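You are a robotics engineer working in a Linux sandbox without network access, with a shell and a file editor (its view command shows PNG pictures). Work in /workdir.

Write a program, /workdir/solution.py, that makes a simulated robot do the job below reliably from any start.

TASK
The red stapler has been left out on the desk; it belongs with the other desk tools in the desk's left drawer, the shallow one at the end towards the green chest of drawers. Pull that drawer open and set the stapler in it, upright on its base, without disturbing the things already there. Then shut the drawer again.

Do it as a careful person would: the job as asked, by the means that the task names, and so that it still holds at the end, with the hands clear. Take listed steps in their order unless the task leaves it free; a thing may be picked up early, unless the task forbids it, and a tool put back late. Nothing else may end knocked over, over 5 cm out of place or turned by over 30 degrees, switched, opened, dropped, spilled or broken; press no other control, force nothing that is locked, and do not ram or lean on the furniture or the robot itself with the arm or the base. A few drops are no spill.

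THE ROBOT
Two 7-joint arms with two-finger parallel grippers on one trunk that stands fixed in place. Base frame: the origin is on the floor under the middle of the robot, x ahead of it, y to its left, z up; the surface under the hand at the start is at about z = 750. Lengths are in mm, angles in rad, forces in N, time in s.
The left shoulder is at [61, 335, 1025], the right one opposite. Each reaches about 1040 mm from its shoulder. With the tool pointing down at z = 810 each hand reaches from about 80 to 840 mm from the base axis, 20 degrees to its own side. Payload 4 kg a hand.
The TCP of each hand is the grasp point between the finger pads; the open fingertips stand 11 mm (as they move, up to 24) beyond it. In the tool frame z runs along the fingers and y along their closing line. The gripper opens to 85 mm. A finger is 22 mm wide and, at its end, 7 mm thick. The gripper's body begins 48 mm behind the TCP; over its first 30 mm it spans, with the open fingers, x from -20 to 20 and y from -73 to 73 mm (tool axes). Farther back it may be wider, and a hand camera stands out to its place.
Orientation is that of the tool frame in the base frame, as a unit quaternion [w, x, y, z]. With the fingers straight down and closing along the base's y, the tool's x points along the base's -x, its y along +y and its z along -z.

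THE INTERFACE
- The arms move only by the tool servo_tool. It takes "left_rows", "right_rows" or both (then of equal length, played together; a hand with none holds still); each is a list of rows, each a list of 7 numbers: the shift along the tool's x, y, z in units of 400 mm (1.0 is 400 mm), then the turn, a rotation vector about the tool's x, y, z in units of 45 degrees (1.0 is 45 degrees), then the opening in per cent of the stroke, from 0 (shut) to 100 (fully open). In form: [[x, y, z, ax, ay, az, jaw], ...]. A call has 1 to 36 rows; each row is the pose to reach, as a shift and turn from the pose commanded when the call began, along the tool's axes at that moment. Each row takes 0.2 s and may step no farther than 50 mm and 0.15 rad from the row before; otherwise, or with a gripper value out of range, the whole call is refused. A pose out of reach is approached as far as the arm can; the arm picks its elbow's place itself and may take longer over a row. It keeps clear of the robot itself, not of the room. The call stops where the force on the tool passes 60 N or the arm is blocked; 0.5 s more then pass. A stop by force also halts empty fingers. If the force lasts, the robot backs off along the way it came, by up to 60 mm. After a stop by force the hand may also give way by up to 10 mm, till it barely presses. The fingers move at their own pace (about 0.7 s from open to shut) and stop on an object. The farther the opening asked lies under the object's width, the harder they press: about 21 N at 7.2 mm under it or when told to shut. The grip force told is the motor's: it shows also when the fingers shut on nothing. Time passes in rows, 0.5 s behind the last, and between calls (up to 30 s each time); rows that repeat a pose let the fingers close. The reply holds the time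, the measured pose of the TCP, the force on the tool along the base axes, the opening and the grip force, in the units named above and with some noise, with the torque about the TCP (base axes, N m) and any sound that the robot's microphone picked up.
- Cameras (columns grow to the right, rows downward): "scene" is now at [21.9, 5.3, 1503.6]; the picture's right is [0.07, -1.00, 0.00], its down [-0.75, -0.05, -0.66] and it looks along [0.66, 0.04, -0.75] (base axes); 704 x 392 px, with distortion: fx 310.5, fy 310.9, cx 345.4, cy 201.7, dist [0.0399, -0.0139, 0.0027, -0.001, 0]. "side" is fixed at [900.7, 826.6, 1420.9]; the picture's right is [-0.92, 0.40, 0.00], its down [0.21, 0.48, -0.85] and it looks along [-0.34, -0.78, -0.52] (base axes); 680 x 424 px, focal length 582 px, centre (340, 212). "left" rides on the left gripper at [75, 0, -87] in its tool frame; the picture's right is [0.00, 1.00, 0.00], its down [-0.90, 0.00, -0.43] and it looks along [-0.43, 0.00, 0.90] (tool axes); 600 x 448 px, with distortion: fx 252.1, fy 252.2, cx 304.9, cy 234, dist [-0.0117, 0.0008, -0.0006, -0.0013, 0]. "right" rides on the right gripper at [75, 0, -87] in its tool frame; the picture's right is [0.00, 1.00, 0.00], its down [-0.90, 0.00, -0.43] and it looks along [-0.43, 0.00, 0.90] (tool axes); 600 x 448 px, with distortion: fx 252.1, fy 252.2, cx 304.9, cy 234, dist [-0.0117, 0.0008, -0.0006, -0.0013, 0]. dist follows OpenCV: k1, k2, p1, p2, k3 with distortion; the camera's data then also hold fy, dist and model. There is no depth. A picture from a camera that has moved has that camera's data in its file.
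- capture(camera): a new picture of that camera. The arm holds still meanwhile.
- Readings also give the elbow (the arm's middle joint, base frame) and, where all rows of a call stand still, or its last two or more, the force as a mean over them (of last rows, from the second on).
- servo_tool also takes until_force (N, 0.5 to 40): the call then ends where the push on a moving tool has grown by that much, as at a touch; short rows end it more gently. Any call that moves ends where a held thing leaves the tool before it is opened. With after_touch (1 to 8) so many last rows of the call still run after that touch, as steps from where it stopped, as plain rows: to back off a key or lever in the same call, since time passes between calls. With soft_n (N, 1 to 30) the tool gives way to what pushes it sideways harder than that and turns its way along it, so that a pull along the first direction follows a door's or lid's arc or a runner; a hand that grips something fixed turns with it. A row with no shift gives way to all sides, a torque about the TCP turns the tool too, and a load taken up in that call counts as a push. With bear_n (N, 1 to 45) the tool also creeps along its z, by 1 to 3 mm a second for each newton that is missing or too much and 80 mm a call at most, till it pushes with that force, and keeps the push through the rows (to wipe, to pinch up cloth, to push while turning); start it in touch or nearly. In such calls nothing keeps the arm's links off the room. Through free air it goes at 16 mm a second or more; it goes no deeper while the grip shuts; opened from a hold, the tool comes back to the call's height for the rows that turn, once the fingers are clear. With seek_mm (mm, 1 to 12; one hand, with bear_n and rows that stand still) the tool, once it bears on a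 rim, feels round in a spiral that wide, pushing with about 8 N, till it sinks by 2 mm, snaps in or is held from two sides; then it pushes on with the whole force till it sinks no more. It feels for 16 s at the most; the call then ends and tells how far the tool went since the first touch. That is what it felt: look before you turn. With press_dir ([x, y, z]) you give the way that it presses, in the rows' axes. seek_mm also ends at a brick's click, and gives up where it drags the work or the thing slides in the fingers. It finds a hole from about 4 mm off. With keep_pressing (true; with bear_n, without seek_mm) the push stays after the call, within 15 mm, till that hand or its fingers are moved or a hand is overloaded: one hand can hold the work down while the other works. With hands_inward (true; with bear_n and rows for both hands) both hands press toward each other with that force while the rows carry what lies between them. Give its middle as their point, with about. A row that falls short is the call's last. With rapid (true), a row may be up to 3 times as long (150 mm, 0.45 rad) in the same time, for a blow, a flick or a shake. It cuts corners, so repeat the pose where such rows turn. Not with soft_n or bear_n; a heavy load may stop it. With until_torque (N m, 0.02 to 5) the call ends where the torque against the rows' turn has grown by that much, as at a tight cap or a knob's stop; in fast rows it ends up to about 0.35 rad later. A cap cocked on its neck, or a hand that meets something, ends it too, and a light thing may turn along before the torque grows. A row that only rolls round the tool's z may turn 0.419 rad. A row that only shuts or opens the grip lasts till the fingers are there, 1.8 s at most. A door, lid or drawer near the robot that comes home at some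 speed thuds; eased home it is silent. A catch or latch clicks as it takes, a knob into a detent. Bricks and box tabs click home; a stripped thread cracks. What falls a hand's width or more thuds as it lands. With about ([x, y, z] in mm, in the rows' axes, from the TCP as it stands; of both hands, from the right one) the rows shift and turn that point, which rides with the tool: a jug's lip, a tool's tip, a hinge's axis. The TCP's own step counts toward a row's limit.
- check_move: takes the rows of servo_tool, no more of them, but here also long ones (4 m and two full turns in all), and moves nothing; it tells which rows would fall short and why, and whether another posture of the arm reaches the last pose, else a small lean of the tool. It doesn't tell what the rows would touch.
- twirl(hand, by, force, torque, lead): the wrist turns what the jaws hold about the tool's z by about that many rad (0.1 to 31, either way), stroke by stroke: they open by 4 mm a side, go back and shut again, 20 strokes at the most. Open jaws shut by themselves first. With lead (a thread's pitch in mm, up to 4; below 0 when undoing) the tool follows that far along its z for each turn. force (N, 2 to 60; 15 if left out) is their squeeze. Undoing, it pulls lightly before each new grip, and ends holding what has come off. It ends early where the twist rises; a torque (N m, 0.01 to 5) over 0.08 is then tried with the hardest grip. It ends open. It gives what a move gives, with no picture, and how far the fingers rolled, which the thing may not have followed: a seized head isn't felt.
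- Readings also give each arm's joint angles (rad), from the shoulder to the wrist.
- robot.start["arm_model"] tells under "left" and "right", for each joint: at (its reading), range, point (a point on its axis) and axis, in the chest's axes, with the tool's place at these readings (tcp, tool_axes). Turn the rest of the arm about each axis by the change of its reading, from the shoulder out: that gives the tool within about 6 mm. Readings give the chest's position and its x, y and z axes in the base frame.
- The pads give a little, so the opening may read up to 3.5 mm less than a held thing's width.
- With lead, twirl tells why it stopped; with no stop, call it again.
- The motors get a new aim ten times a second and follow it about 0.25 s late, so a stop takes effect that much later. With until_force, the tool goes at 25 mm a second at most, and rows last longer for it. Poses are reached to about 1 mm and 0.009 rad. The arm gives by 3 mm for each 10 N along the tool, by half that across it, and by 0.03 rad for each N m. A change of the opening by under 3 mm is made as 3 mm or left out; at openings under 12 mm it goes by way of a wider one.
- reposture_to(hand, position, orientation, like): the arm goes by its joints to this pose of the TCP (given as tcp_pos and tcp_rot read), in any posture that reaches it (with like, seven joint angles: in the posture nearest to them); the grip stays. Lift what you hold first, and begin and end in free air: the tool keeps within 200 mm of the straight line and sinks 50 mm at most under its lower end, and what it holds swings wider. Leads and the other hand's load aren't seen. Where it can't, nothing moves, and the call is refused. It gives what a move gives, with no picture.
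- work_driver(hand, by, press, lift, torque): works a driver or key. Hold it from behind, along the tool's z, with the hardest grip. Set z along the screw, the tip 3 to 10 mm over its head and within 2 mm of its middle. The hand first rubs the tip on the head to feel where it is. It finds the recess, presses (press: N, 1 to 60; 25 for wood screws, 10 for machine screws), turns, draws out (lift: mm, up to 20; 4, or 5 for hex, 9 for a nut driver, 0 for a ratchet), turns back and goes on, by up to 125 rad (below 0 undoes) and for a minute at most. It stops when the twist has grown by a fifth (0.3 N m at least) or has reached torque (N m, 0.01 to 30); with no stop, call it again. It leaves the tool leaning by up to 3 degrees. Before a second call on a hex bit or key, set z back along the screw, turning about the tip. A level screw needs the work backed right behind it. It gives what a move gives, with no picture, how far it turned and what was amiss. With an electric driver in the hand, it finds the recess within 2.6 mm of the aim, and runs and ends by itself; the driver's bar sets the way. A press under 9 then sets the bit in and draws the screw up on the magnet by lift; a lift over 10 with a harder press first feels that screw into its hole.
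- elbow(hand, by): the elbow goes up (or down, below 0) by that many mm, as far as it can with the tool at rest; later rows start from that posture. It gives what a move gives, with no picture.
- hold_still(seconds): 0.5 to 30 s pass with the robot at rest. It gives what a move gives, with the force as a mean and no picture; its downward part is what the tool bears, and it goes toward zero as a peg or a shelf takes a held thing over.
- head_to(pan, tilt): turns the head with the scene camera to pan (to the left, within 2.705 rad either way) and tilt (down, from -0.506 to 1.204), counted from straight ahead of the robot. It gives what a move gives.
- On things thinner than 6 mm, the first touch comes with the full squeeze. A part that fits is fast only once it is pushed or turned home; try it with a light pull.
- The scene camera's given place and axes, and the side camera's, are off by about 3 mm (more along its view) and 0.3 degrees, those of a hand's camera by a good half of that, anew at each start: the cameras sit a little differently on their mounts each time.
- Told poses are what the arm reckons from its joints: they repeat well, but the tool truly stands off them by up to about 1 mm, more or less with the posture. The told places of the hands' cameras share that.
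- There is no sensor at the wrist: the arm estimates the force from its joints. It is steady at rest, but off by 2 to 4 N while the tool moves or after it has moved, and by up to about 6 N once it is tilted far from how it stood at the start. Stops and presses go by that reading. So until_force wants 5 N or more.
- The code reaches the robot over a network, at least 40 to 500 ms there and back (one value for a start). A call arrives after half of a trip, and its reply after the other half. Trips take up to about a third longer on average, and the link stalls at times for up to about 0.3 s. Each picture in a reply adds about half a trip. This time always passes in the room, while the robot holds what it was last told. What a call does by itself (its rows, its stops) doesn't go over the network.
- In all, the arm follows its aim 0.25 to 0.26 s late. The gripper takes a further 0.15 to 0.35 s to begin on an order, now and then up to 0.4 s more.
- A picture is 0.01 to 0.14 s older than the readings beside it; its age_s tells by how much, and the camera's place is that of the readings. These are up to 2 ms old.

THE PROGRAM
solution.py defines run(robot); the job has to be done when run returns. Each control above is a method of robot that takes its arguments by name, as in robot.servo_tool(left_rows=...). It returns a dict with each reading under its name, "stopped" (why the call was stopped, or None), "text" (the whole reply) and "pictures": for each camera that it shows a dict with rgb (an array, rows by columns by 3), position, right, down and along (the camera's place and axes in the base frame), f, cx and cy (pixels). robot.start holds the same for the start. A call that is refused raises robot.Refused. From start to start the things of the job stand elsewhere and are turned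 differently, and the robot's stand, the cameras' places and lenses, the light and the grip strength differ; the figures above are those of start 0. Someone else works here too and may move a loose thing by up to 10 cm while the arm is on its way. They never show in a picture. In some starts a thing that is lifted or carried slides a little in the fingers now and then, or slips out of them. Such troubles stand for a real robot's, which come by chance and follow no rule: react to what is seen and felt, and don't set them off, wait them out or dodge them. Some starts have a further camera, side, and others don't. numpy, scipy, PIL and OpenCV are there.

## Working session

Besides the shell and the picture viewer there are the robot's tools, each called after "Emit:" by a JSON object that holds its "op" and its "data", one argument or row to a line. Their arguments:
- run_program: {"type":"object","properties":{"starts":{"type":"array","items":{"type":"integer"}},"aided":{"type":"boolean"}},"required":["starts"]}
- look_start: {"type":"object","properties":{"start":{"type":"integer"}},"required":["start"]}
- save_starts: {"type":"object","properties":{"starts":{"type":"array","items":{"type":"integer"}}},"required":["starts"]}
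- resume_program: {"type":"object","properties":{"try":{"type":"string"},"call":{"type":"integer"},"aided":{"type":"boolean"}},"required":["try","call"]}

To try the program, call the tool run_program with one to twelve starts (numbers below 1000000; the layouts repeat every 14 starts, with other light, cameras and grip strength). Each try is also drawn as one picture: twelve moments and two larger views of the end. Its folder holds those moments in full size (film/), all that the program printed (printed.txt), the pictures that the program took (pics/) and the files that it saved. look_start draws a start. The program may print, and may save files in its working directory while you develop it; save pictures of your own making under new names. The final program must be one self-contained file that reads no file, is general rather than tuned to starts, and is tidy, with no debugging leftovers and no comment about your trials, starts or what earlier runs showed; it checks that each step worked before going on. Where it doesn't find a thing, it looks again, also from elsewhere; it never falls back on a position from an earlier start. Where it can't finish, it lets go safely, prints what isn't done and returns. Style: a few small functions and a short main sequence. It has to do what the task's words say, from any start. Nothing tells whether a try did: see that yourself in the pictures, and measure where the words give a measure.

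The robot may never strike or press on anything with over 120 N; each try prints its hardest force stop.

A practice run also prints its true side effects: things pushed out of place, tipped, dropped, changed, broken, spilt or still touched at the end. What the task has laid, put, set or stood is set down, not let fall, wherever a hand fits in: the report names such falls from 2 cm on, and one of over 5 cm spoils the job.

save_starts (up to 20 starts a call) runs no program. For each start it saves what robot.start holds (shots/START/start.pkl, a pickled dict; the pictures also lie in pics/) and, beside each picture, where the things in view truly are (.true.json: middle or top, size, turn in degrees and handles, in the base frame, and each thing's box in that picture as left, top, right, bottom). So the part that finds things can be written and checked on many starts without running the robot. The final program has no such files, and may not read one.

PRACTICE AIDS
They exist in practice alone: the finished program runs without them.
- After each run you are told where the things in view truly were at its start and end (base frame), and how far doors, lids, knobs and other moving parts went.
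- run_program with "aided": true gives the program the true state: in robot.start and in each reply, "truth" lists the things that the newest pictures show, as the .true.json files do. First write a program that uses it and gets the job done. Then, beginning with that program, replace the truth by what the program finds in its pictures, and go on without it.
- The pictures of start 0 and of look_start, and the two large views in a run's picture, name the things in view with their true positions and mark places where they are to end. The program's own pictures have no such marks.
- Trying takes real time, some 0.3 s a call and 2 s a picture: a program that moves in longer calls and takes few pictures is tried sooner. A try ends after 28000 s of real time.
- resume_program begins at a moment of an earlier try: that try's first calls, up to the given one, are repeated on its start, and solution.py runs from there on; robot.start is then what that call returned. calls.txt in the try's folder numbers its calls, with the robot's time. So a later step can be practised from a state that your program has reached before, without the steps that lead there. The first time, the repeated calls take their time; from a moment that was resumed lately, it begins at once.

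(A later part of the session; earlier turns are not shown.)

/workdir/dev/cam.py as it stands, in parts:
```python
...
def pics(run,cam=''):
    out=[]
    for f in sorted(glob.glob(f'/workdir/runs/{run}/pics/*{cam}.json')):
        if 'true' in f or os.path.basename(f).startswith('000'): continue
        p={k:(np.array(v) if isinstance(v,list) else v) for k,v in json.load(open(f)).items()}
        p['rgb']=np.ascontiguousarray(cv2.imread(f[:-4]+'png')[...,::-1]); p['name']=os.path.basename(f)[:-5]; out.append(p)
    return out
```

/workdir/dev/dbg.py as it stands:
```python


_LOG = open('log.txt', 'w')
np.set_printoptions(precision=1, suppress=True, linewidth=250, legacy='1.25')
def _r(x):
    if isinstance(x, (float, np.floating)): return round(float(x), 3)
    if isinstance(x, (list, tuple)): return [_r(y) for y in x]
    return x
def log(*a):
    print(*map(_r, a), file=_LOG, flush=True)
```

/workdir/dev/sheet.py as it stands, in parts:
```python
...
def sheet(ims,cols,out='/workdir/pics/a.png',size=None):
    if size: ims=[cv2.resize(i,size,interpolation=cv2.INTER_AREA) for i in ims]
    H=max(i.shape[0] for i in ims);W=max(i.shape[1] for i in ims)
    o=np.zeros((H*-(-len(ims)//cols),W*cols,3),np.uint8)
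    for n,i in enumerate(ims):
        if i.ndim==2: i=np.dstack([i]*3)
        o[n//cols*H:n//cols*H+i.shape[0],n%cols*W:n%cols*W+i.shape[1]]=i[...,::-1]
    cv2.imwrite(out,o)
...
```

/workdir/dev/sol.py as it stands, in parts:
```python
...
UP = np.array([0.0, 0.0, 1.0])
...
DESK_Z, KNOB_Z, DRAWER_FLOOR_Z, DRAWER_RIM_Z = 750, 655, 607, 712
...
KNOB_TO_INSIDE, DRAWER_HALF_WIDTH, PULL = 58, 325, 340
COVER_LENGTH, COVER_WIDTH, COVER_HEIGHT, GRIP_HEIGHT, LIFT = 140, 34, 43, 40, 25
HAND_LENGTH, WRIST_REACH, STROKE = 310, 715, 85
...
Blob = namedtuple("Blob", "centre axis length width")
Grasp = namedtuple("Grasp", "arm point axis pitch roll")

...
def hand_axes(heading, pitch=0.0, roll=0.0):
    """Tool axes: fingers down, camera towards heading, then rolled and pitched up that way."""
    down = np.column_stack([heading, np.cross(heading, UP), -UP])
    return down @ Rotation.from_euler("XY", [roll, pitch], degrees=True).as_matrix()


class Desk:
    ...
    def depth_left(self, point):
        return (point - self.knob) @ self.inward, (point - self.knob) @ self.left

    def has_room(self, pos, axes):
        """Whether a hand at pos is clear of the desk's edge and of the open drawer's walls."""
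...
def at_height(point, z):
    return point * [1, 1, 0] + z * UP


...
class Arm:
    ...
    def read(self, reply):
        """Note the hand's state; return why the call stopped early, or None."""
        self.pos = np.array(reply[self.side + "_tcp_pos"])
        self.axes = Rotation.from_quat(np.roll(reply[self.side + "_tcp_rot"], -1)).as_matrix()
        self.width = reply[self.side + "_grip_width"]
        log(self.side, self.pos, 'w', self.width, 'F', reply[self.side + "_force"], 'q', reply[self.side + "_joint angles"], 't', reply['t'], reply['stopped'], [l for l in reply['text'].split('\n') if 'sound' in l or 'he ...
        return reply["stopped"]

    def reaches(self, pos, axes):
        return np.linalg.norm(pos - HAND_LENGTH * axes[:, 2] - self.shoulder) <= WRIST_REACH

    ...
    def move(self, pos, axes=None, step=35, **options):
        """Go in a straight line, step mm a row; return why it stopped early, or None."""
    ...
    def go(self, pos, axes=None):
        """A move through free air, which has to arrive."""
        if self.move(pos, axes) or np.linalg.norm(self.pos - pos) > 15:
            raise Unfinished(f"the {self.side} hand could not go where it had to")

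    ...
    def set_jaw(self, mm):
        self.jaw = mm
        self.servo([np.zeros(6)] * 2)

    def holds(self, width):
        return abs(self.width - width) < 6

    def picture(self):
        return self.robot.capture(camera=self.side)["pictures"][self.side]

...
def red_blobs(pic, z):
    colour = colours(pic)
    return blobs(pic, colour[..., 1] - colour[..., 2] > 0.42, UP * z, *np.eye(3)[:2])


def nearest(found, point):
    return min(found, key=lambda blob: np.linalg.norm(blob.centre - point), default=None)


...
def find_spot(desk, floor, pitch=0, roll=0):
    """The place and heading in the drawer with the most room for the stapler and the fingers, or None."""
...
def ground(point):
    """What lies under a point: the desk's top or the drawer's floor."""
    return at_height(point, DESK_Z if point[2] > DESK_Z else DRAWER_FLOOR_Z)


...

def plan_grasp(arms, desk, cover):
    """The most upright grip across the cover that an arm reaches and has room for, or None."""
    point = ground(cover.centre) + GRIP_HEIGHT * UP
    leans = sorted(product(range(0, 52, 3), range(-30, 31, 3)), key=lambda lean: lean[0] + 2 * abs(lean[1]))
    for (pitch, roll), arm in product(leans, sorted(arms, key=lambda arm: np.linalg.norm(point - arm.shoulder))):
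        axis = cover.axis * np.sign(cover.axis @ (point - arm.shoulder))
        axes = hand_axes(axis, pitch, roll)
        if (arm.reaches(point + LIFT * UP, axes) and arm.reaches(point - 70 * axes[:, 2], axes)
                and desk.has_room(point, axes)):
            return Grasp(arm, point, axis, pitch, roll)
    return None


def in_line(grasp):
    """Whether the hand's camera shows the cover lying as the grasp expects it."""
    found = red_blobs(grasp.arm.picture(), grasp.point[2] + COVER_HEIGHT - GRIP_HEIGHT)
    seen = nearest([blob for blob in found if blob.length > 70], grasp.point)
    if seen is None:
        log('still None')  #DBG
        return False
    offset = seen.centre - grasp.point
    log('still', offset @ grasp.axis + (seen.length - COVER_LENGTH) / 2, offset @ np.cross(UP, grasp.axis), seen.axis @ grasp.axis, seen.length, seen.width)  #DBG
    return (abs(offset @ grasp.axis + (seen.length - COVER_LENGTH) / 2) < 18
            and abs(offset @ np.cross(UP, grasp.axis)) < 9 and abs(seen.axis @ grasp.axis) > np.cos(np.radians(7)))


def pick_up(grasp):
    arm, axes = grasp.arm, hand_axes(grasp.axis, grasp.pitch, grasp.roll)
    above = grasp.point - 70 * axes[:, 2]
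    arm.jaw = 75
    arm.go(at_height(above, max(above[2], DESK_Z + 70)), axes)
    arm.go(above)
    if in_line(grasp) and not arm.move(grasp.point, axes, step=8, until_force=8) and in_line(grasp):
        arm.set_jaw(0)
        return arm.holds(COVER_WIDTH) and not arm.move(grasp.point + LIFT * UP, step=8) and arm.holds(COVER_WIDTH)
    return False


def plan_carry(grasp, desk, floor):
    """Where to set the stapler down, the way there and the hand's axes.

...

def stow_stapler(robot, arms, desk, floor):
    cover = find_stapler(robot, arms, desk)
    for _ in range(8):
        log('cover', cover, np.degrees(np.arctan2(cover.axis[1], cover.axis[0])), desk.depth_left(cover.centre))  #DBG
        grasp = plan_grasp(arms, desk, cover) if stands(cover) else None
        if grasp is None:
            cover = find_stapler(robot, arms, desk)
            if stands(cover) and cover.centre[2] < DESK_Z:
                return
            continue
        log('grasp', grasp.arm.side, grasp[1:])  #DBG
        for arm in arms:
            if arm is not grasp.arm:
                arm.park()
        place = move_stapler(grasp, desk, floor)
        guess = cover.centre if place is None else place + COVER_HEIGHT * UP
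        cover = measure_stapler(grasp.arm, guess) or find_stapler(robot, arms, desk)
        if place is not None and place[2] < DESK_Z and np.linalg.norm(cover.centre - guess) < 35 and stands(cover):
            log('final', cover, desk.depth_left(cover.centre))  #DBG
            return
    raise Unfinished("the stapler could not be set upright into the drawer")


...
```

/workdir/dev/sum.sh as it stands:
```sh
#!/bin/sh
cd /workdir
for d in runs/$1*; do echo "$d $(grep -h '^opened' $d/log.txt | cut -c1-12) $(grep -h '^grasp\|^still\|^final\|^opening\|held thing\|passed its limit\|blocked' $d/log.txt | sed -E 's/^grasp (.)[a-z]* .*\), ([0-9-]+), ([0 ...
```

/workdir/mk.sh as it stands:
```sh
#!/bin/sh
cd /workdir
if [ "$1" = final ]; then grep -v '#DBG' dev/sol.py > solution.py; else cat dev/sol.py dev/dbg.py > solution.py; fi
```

```bash
cd /workdir && dev/sum.sh 008; for s in 21 26; do echo == $s; sed -n '/^cover/,/^final/p' runs/008_start$s/log.txt | sed -E 's/ q \[[^]]*\]//' | cut -c1-140 | grep -v ' w 85\| w 5[56]\| w 60' ; done
```

```text
runs/008_start14 opened 339.2 Gr(6,0) s(-2,-0) s(-2,-0) LOST[ 646.7 -251.6  819.7] Gr(0,0) s(-2,0) s(-3,0) F(-159,-237) o-0.8  
runs/008_start15 opened 339.6 Gr(9,0) s(-1,1) s(-1,1) F(-159,-231) o0.23  
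runs/008_start16 opened 339.7 Gr(3,12) s(2,0) s(1,-0) F(-157,-238) o0.33  
runs/008_start17 opened 339.0 Gr(0,0) s(-0,-0) s(-1,-1) F(-157,-227) o0.89  
runs/008_start18 opened 340.2 Gr(48,0) s(6,-1) s(5,-1) Gr(0,0) s(-2,0) s(-2,-0) F(-158,-233) o1.52  
runs/008_start19 opened 340.0 Gr(0,0) s(-3,-0) s(-4,-1) F(-159,-234) o0.26  
runs/008_start20 opened 337.9 Gr(0,0) s(1,0) s(0,0) F(-159,-234) o0.33  
runs/008_start21 opened 339.9 Gr(3,0) s(1,-0) s(1,-0) Gr(3,0) s(1,0) Gr(0,0) s(1,-0) s(1,-0) F(-159,-234) o3.62 o1.04  
runs/008_start22 opened 339.7 Gr(3,-12) s(-2,-1) s(-3,-2) F(-160,-235) o1.44  
runs/008_start24 opened 339.4 Gr(18,0) s(-0,-0) s(-0,-1) F(-160,-237) o0.72  
runs/008_start26 opened 340.3 Gr(15,0) s(-0,-0) Gr(18,0) s(0,-1) s(0,-1) F(-158,-234) o-0.5  
runs/008_start27 opened 339.0 Gr(0,0) s(2,-3) s(1,-4) F(-157,-233) o0.52  
== 21
cover [array([ 747.4, -173.3,  792.9]), array([0.7, 0.7, 0. ]), 138.864, 36.537] 43.244 [7.908, -101.491]
grasp right [array([ 747.4, -173.3,  790. ]), array([0.7, 0.7, 0. ]), 3, 0]
right [ 744.6 -175.6  860.1] w 75.3 F [1.2, -1.6, -2.5] t 81.9 None []
right [ 744.6 -175.8  860. ] w 75.3 F [1.1, -1.7, -2.3] t 82.8 None []
still 1.417 -0.083 1.0 149.658 37.135
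right [ 747.1 -173.4  789.8] w 75.3 F [1.8, -0.3, -0.4] t 86.8 None []
still 1.747 -0.173 1.0 139.443 38.471
right [ 747.3 -173.9  790.2] w 35.1 F [2.0, -1.9, -0.3] t 89.1 None []
right [ 747.4 -173.4  814.9] w 35.1 F [-0.2, -0.5, -4.0] t 90.6 None []
spots [[50.4, [-157.912, -235.0]], [38.751, [-109.912, -209.0]], [38.751, [-109.912, -209.0]]]
right [ 698.4 -311.8  814.5] w 35.1 F [0.6, -0.1, -4.6] t 94.9 None []
right [ 536.8 -151.7  814.8] w 35.1 F [1.3, -0.4, -3.3] t 98.0 None []
right [ 535.4 -151.9  672.5] w 35.5 F [-0.8, 1.0, 1.3] t 100.3 None []
right [ 535.  -151.6  671.7] w 35.5 F [-0.4, 0.1, -0.6] t 101.7 stopped in row 3 (right hand): the force on the tool changed by as much as w
right [ 535.3 -152.   671.1] w 35.5 F [-0.1, -0.4, -0.6] t 103.1 stopped in row 3 (right hand): the force on the tool changed by as much as 
right [ 535.1 -152.   813.5] w 35.5 F [-0.1, -0.4, -4.1] t 104.9 None []
right [ 747.4 -172.2  815.5] w 35.5 F [-1.9, 0.1, -0.6] t 108.3 None []
right [ 748.4 -174.7  815.3] w 35.5 F [1.0, 0.8, -1.5] t 109.2 None []
right [ 747.7 -174.5  813.8] w 35.5 F [1.0, 0.3, -0.6] t 110.7 stopped in row 4 (right hand): the force on the tool changed by as much as wa
right [ 747.6 -174.5  813.9] w 35.5 F [0.9, 0.1, -0.9] t 112.1 stopped in row 3 (right hand): the force on the tool changed by as much as wa
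intersect [ 749.3 -171.4  791.8] [0.081, 0.081] [[141.804, 37.004], [138.546, 36.464]]
cover [array([ 749.3, -171.4,  791.8]), array([0.7, 0.7, 0. ]), 139.012, 36.587] 43.475 [7.99, -98.767]
grasp right [array([ 749.3, -171.4,  790. ]), array([0.7, 0.7, 0. ]), 3, 0]
right [ 745.4 -174.6  857.4] w 75.3 F [-0.7, 0.7, -2.6] t 123.0 None []
right [ 748.3 -174.4  862.7] w 75.3 F [-0.3, 0.3, -0.9] t 124.0 None []
still 1.182 0.758 1.0 149.813 37.231
right [ 748.8 -170.4  803.1] w 75.3 F [0.8, 0.9, -0.7] t 127.9 stopped in row 10 (right hand): the force on the tool changed by as much as w
right [ 746.7 -174.2  853.2] w 75.3 F [1.1, 0.2, -1.7] t 129.3 None []
right [ 747.2 -174.1  859.8] w 75.3 F [0.1, -0.3, -0.9] t 130.3 None []
right [ 693.4 -141.3 1005.4] w 75.3 F [0.6, -0.1, -1.3] t 132.2 None []
right [ 713.4 -222.4 1006.5] w 75.3 F [0.4, 1.0, -1.1] t 133.8 None []
intersect [ 741.2 -248.1  795.2] [0.229, 0.229] [[146.341, 38.741], [143.358, 36.395]]
cover [array([ 741.2, -248.1,  795.2]), array([0.9, 0.5, 0. ]), 141.846, 36.011] 30.892 [55.779, -159.317]
grasp right [array([ 741.2, -248.1,  790. ]), array([0.9, 0.5, 0. ]), 0, 0]
right [ 741.9 -248.6  860.9] w 75.3 F [1.5, -0.4, -1.7] t 136.8 None []
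right [ 740.9 -248.7  859.4] w 75.3 F [0.6, -0.7, -1.1] t 137.7 None []
still 1.94 -0.099 1.0 152.079 36.872
right [ 741.8 -248.   789.9] w 75.3 F [-0.2, 0.2, -1.4] t 141.6 None []
still 1.887 -0.152 1.0 146.489 38.977
right [ 742.  -248.3  791.1] w 34.7 F [0.9, -1.4, -0.5] t 143.9 None []
right [ 741.1 -247.8  814.3] w 34.7 F [0.1, 0.4, -4.1] t 145.2 None []
spots [[50.4, [-157.912, -235.0]], [38.751, [-109.912, -209.0]], [37.6, [-109.912, -195.0]]]
right [ 698.4 -312.6  815. ] w 34.7 F [0.9, 0.3, -3.6] t 148.7 None []
right [ 535.2 -152.4  815. ] w 34.7 F [0.7, -0.9, -3.3] t 152.0 None []
right [ 536.1 -152.2  671.8] w 34.7 F [0.2, 0.0, -2.3] t 154.3 None []
right [ 535.4 -152.7  647.9] w 34.7 F [0.2, -1.3, 0.8] t 156.8 None []
intersect [ 534.8 -151.6  649.6] [0.04, 0.04] [[139.719, 35.537], [141.88, 34.72]]
final [array([ 534.8, -151.6,  649.6]), array([-0.7,  0.7,  0. ]), 142.073, 34.767] [-159.233, -234.631]
== 26
cover [array([ 831.3, -214.6,  790.6]), array([-1. ,  0.2,  0. ]), 141.629, 35.955] 168.982 [91.634, -370.119]
grasp right [array([ 831.3, -214.6,  790. ]), array([ 1. , -0.2, -0. ]), 15, 0]
right [ 814.7 -211.8  857.8] w 75.2 F [-0.4, 0.1, 0.9] t 77.5 None []
right [ 812.8 -212.   857.1] w 75.2 F [0.2, 0.4, 0.8] t 78.3 None []
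still -0.104 -0.465 -1.0 145.376 36.33
right [ 826.1 -212.2  815.9] w 75.5 F [0.8, -0.2, 4.6] t 81.5 stopped in row 8 (right hand): the force on the tool changed by as much as was
right [ 812.2 -210.8  861.5] w 75.2 F [0.0, -0.2, 0.2] t 82.8 None []
right [ 812.3 -210.6  861.7] w 75.2 F [-0.6, 0.4, -0.4] t 83.5 None []
right [ 778.  -180.8 1004.9] w 75.2 F [-0.3, 1.0, -1.0] t 85.1 None []
right [ 792.  -262.2 1005.2] w 75.2 F [-0.5, -0.2, -0.7] t 87.3 None []
intersect [ 839.6 -265.1  794.6] [0.082, 0.082] [[139.237, 36.277], [140.45, 35.691]]
cover [array([ 839.6, -265.1,  794.6]), array([-0.9,  0.5,  0. ]), 138.656, 35.235] 153.125 [99.99, -420.669]
grasp right [array([ 839.6, -265.1,  790. ]), array([ 0.9, -0.5, -0. ]), 18, 0]
right [ 820.  -256.3  855.9] w 75.2 F [-0.4, 1.2, 0.1] t 89.8 None []
right [ 819.8 -255.2  857.2] w 75.2 F [-0.4, 1.3, 0.3] t 90.6 None []
still 0.088 -1.416 -1.0 143.983 36.821
right [ 839.8 -265.5  789. ] w 75.2 F [-0.4, -0.2, 0.9] t 94.2 None []
still 0.524 -1.74 -1.0 117.143 37.234
right [ 839.7 -265.3  789.4] w 34.9 F [-0.8, -0.7, 1.2] t 96.4 None []
right [ 839.3 -265.4  815.3] w 34.9 F [-0.8, 0.6, -3.8] t 97.8 None []
spots [[49.6, [-158.379, -235.0]], [37.758, [-110.379, -209.0]], [37.758, [-110.379, -209.0]]]
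right [810.3 -79.2 813.9] w 35.2 F [0.5, -0.2, -2.9] t 100.8 None []
right [581.3 -80.3 816.2] w 35.2 F [0.7, 0.3, -3.1] t 103.9 None []
right [581.2 -78.6 671.4] w 35.2 F [0.3, 0.2, -3.1] t 106.1 None []
right [581.9 -80.2 650.6] w 35.2 F [0.6, -0.4, -1.8] t 108.6 stopped in row 9 (right hand): the force on the tool changed by as much as was 
intersect [581.  -78.6 651.4] [0.181, 0.181] [[138.396, 35.592], [141.012, 35.745]]
final [array([581. , -78.6, 651.4]), array([1., 0., 0.]), 140.375, 35.583] [-158.661, -234.159]
```

```bash
cd /workdir/dev && ls ../runs/008_start21/pics | grep png | tr '\n' ' '; sed -n 38,64p ../runs/008_start21/calls.txt | cut -c1-100 | head -30; python - <<'EOF'
from cam import *; from sheet import sheet
a=[p for p in pics('008_start21','right')]
ims=[]
for p in a:
    z=p['position'][2]
    print(p['name'],p['position'].round())
EOF
```

```text
000_left.png 000_right.png 000_scene.png 000_side.png 006_scene.png 008_scene.png 012_left.png 014_left.png 016_left.png 030_left.png 034_scene.png 036_right.png 039_right.png 042_right.png 045_right.png 061_right.png 067_right.png 069_right.png 073_right.png 075_right.png 080_right.png 082_right.png 086_right.png 088_right.png 097_right.png 103_right.png 105_right.png 120_left.png 123_left.png 132_left.png 134_left.png 38 94.9 s servo_tool
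39 98.0 s servo_tool
40 100.3 s servo_tool
41 101.7 s servo_tool
42 103.1 s servo_tool
43 104.9 s servo_tool
44 108.3 s servo_tool
45 109.2 s servo_tool
46 110.7 s servo_tool
47 112.1 s servo_tool
48 112.3 s capture
49 114.9 s servo_tool
50 116.0 s servo_tool
51 117.0 s servo_tool
52 118.8 s servo_tool
53 119.0 s capture
54 120.5 s servo_tool
55 120.7 s capture
56 123.0 s servo_tool
57 124.0 s servo_tool
58 124.2 s capture
59 127.9 s servo_tool
60 128.1 s capture
61 129.3 s servo_tool
62 130.3 s servo_tool
63 132.2 s servo_tool
64 132.4 s capture
036_right [ 748. -129. 1113.]
039_right [ 770. -218. 1113.]
042_right [ 795. -128.  951.]
045_right [ 797. -125.  880.]
061_right [ 798. -125.  905.]
067_right [ 733. -131. 1114.]
069_right [ 755. -217. 1113.]
073_right [ 799. -125.  953.]
075_right [ 799. -122.  894.]
080_right [ 736. -129. 1112.]
082_right [ 757. -215. 1113.]
086_right [ 805. -210.  947.]
088_right [ 805. -210.  878.]
097_right [ 588. -205.  735.]
103_right [ 516. -111.  971.]
105_right [ 548. -197.  970.]
```

```bash
cd /workdir/dev && python - <<'EOF'
from cam import *; from sheet import sheet
def get(run,n): return [p for p in pics(run) if p['name'][:3]==n][0]
def low(run): return min(pics(run,'right'),key=lambda p:p['position'][2] if p['along'][2]<-.5 else 1e9)
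ps=[get('008_start21',n) for n in ('045','061','075','097')]+[low('007_start8'),low('007_start1')]
for p in ps: cv2.putText(p['rgb'],p['name'],(5,25),0,.8,(0,255,0),2)
sheet([p['rgb'] for p in ps],3)
EOF
```

```text
(no output)
```

View /workdir/pics/a.png

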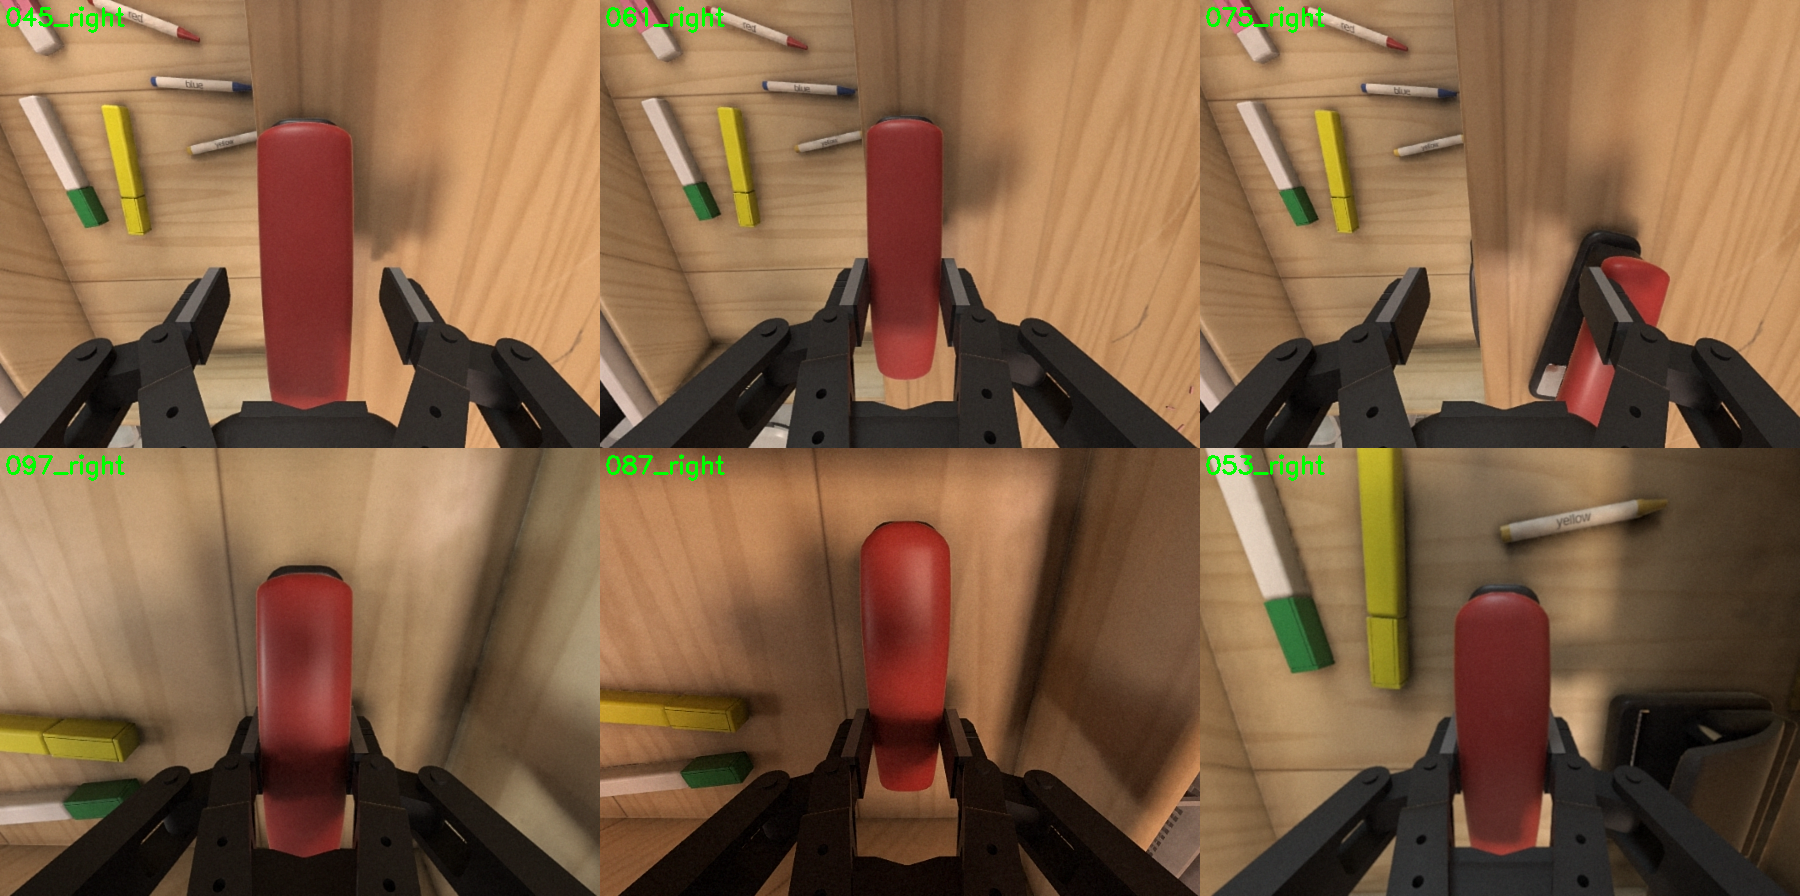

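```bash
cd /workdir && sed -n '/^cover/,/^final/p' runs/008_start14/log.txt | sed -E 's/ q \[[^]]*\]//' | cut -c1-260 | grep -v ' w 85\| w 60' | head -n 24; cd dev; python - <<'EOF'
from cam import *; from sheet import sheet
ps=pics('008_start14','right')[3:6]
for p in ps: cv2.putText(p['rgb'],p['name'],(5,25),0,.8,(0,255,0),2)
sheet([p['rgb'] for p in ps],3)
EOF
```

```text
cover [array([ 786.3, -324.5,  788.7]), array([0.8, 0.6, 0. ]), 141.353, 35.685] 36.755 [242.923, -182.609]
grasp right [array([ 786.3, -324.5,  790. ]), array([0.8, 0.6, 0. ]), 6, 0]
right [ 780.9 -329.8  858.9] w 75.1 F [0.0, 1.0, 0.0] t 77.9 None []
right [ 780.9 -328.6  860.7] w 75.1 F [0.9, 0.9, -0.6] t 78.7 None []
still -2.381 -0.796 1.0 135.1 35.489
right [ 786.  -325.1  789.3] w 75.1 F [1.1, -0.9, -0.8] t 82.3 None []
still -2.667 -0.929 1.0 108.192 37.611
right [ 786.4 -324.5  790. ] w 35.2 F [1.0, -2.1, -1.1] t 84.8 None []
right [ 786.4 -324.5  814.4] w 35.2 F [1.4, -0.2, -4.3] t 86.2 None []
spots [[48.4, [-159.284, -237.0]], [37.956, [-109.284, -211.0]], [37.956, [-109.284, -211.0]]]
right [ 646.7 -251.6  819.7] w 0.0 F [0.3, -1.2, 0.6] t 89.7 stopped in row 11 (right hand): the held thing left the tool; the commanded pose is now the measured one []
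right [ 647.1 -251.6  819.6] w 55.9 F [0.5, -1.6, 0.0] t 91.6 None []
right [ 642.5 -248.6  868.6] w 55.9 F [1.3, -0.4, -0.4] t 92.6 None []
right [ 642.2 -248.7  869.1] w 55.9 F [1.0, 0.0, -0.2] t 93.4 None []
right [ 738.2 -282.1 1002.4] w 55.9 F [2.5, -1.5, -1.4] t 95.2 None []
right [ 739.6 -368.  1002.6] w 55.9 F [0.1, -1.0, -2.1] t 96.5 None []
intersect [ 712.2 -279.7  787.6] [12.603, 12.603] [[137.611, 35.94], [82.788, 35.204]]
right [ 399.3 -469.9 1050.3] w 55.9 F [1.1, -0.6, 0.3] t 99.2 None []
right [ 653.8 -235.6 1007.4] w 55.9 F [3.2, -0.1, -0.6] t 103.0 None []
right [ 659.5 -320.  1006.5] w 55.9 F [0.8, -0.3, 0.3] t 104.4 None []
intersect [ 700.9 -276.3  794.8] [0.186, 0.186] [[139.903, 35.787], [138.07, 34.891]]
cover [array([ 700.9, -276.3,  794.8]), array([-0.9,  0.4,  0. ]), 137.273, 34.689] 158.961 [148.349, -208.215]
grasp right [array([ 700.9, -276.3,  790. ]), array([ 0.9, -0.4, -0. ]), 0, 0]
right [ 701.1 -276.4  860.2] w 74.8 F [3.1, 0.9, -0.3] t 106.2 None []
```

View /workdir/pics/a.png

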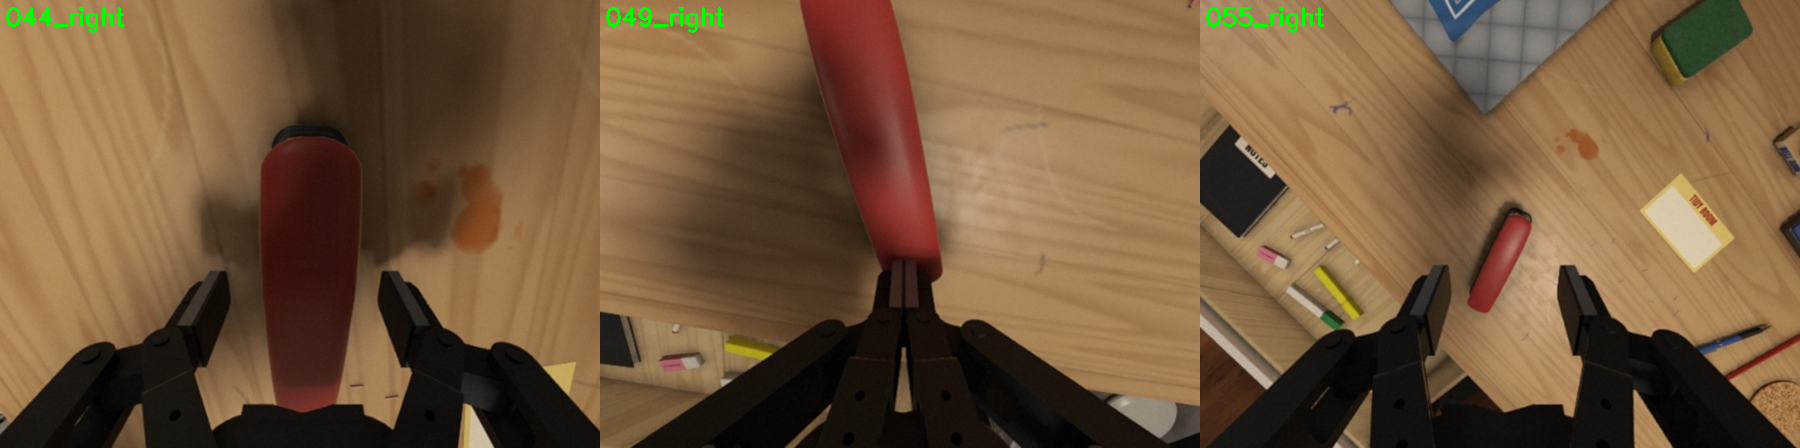

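```bash
cd /workdir && cat > dev/ed.py <<'EOF'
s=open('/workdir/dev/sol.py').read()
def rep(a,b):
    global s
    assert s.count(a)==1,(s.count(a),a)
    s=s.replace(a,b)
def between(a,b,new):
    global s
    i=s.index(a); j=s.index(b,i) if b else len(s)
    s=s[:i]+new+s[j:]
def save(): open('/workdir/dev/sol.py','w').write(s)
EOF
cd dev && python - <<'EOF'
from ed import *
rep('GRIP_HEIGHT, LIFT = 140, 34, 43, 40, 25','GRIP_HEIGHT, LIFT = 140, 34, 43, 32, 50')
rep('Grasp = namedtuple("Grasp", "arm point axis pitch roll")','Grasp = namedtuple("Grasp", "arm foot height axis pitch roll")')
between('def plan_grasp','def stow_stapler','''def plan_grasp(arms, desk, cover):
    """The most upright grip across the cover that an arm reaches and has room for, or None."""
    foot = ground(cover.centre)
    leans = sorted(product(range(0, 52, 3), range(-30, 31, 3)), key=lambda lean: lean[0] + 2 * abs(lean[1]))
    for (pitch, roll), arm in product(leans, sorted(arms, key=lambda arm: np.linalg.norm(foot - arm.shoulder))):
        axis = cover.axis * np.sign(cover.axis @ (foot - arm.shoulder))
        height = GRIP_HEIGHT + pitch / 6 + abs(roll) / 3
        point, axes = foot + height * UP, hand_axes(axis, pitch, roll)
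        if (arm.reaches(point + LIFT * UP, axes) and arm.reaches(point - 75 * axes[:, 2], axes)
                and desk.has_room(point, axes)):
            return Grasp(arm, foot, height, axis, pitch, roll)
    return None


def in_line(grasp):
    """Whether the hand's camera shows the cover lying as the grasp expects it."""
    found = red_blobs(grasp.arm.picture(), grasp.foot[2] + COVER_HEIGHT)
    seen = nearest([blob for blob in found if blob.length > 70], grasp.foot)
    if seen is None:
        log('still None')  #DBG
        return False
    far_end = (seen.centre - grasp.foot) @ grasp.axis + seen.length / 2
    aside = (seen.centre - grasp.foot) @ np.cross(UP, grasp.axis)
    log('still', far_end - COVER_LENGTH / 2, aside, seen.axis @ grasp.axis, seen.length, seen.width)  #DBG
    return abs(far_end - COVER_LENGTH / 2) < 18 and abs(aside) < 9 and abs(seen.axis @ grasp.axis) > 0.992


def pick_up(grasp):
    arm, point = grasp.arm, grasp.foot + grasp.height * UP
    axes = hand_axes(grasp.axis, grasp.pitch, grasp.roll)
    above = point - 75 * axes[:, 2]
    arm.jaw = 75
    if above[2] < DESK_Z + 70:
        arm.go(at_height(above, DESK_Z + 110), axes)
    arm.go(above, axes)
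    if in_line(grasp) and not arm.move(point, step=8, until_force=8) and in_line(grasp):
        arm.set_jaw(0)
        return arm.holds(COVER_WIDTH) and not arm.move(point + LIFT * UP, step=10) and arm.holds(COVER_WIDTH)
    return False


def plan_carry(grasp, desk, floor):
    """The way for the stapler's foot, ending where it is to stand, and the hand's axes on it.

    If this grip does not suit the drawer, the way leads to a place on the desk that allows a better one.
    """
    suits = grasp.pitch <= 30 and abs(grasp.roll) <= 15
    spot = find_spot(desk, floor, grasp.pitch, grasp.roll / 2) if suits else None
    near = desk.point(90, np.clip(desk.depth_left(grasp.arm.shoulder)[1], -300, 100), DESK_Z)
    place, heading = spot or (near, grasp.axis)
    path = [place + LIFT * UP, place]
    if place[2] < grasp.foot[2]:
        path[:0] = desk.point(70, desk.depth_left(place)[1], DESK_Z + LIFT), at_height(place, DESK_Z + LIFT)
    elif place[2] > grasp.foot[2]:
        path[:0] = (desk.point(-170, desk.depth_left(grasp.foot)[1], z + LIFT) for z in (DRAWER_FLOOR_Z, DESK_Z))
    return path, hand_axes(heading, grasp.pitch, grasp.roll / 2)


def deliver(grasp, path, axes):
    """Carry the stapler along the path and feel it down onto the end; whether it came to rest there."""
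    arm, points = grasp.arm, np.add(path, grasp.height * UP)
    if any(arm.move(point, axes, step=20) or not arm.holds(COVER_WIDTH) for point in points[:-1]):
        return False
    for _ in range(5):
        before = arm.pos[2]
        arm.move(points[-1] - UP, axes, step=5, until_force=6)
        if arm.pos[2] < points[-1][2] + 6 or arm.pos[2] > before - 3:
            break
    return arm.holds(COVER_WIDTH) and arm.pos[2] < points[-1][2] + 42


def move_stapler(grasp, desk, floor):
    """Pick the stapler up and set it down; return where, or None. If the way is blocked, put it back."""
    arm, place = grasp.arm, None
    if pick_up(grasp):
        path, axes = plan_carry(grasp, desk, floor)
        if deliver(grasp, path, axes):
            place = path[-1]
        elif arm.holds(COVER_WIDTH):
            top = max(grasp.foot[2], path[-1][2]) + LIFT
            arm.go(at_height(arm.pos, top + grasp.height))
            deliver(grasp, [at_height(grasp.foot, top), grasp.foot], hand_axes(grasp.axis, grasp.pitch, grasp.roll))
    arm.picture()  #DBG
    if arm.jaw == 0:
        arm.set_jaw(56)
    arm.go(arm.pos - 55 * arm.axes[:, 2])
    arm.go(at_height(arm.pos, max(arm.pos[2], DESK_Z + 110)))
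    return place


''')
rep("log('grasp', grasp.arm.side, grasp[1:])","log('grasp', grasp.arm.side, grasp[3:])")
save()
EOF
cd .. && ./mk.sh && sed -i "s/| tr '\\\\n' ' ')/| tr '\\\\n' ' ') z=\$(grep -B9 '^final' \$d\/log.txt | grep ' w 3' | tail -n1 | sed -E 's\/.* ([0-9.]+) *\\\\] w.*\/\\\\1\/')/" dev/sum.sh && cat dev/sum.sh && dev/sum.sh 008_start2
```

```text
#!/bin/sh
cd /workdir
for d in runs/$1*; do echo "$d $(grep -h '^opened' $d/log.txt | cut -c1-12) $(grep -h '^grasp\|^still\|^final\|^opening\|held thing\|passed its limit\|blocked' $d/log.txt | sed -E 's/^grasp (.)[a-z]* .*\), ([0-9-]+), ([0-9-]+)\]/G\1(\2,\3)/; s/^still (-?[0-9]+)\.[0-9]* (-?[0-9]+)\..*/s(\1,\2)/; s/^final .*\] \[(-?[0-9]+)\.[0-9]*, (-?[0-9]+)\..*/F(\1,\2)/; s/^opening (.{4}).*/o\1/; s/^[a-z]* (\[[^]]*\]).*held thing.*/LOST\1/; s/^[a-z]* (\[[^]]*\]).*passed its limit.*/HIT\1/' | tr '\n' ' ') z=$(grep -B9 '^final' $d/log.txt | grep ' w 3' | tail -n1 | sed -E 's/.* ([0-9.]+) *\] w.*/\1/') $(cat $d/printed.txt | grep -v 'The stapler stands')"; done
runs/008_start20 opened 337.9 Gr(0,0) s(1,0) s(0,0) F(-159,-234) o0.33  z=647.7 
runs/008_start21 opened 339.9 Gr(3,0) s(1,-0) s(1,-0) Gr(3,0) s(1,0) Gr(0,0) s(1,-0) s(1,-0) F(-159,-234) o3.62 o1.04  z=647.9 
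runs/008_start22 opened 339.7 Gr(3,-12) s(-2,-1) s(-3,-2) F(-160,-235) o1.44  z=648.1 
runs/008_start24 opened 339.4 Gr(18,0) s(-0,-0) s(-0,-1) F(-160,-237) o0.72  z=646.5 
runs/008_start26 opened 340.3 Gr(15,0) s(-0,-0) Gr(18,0) s(0,-1) s(0,-1) F(-158,-234) o-0.5  z=650.6 
runs/008_start27 opened 339.0 Gr(0,0) s(2,-3) s(1,-4) F(-157,-233) o0.52  z=646.7 
```

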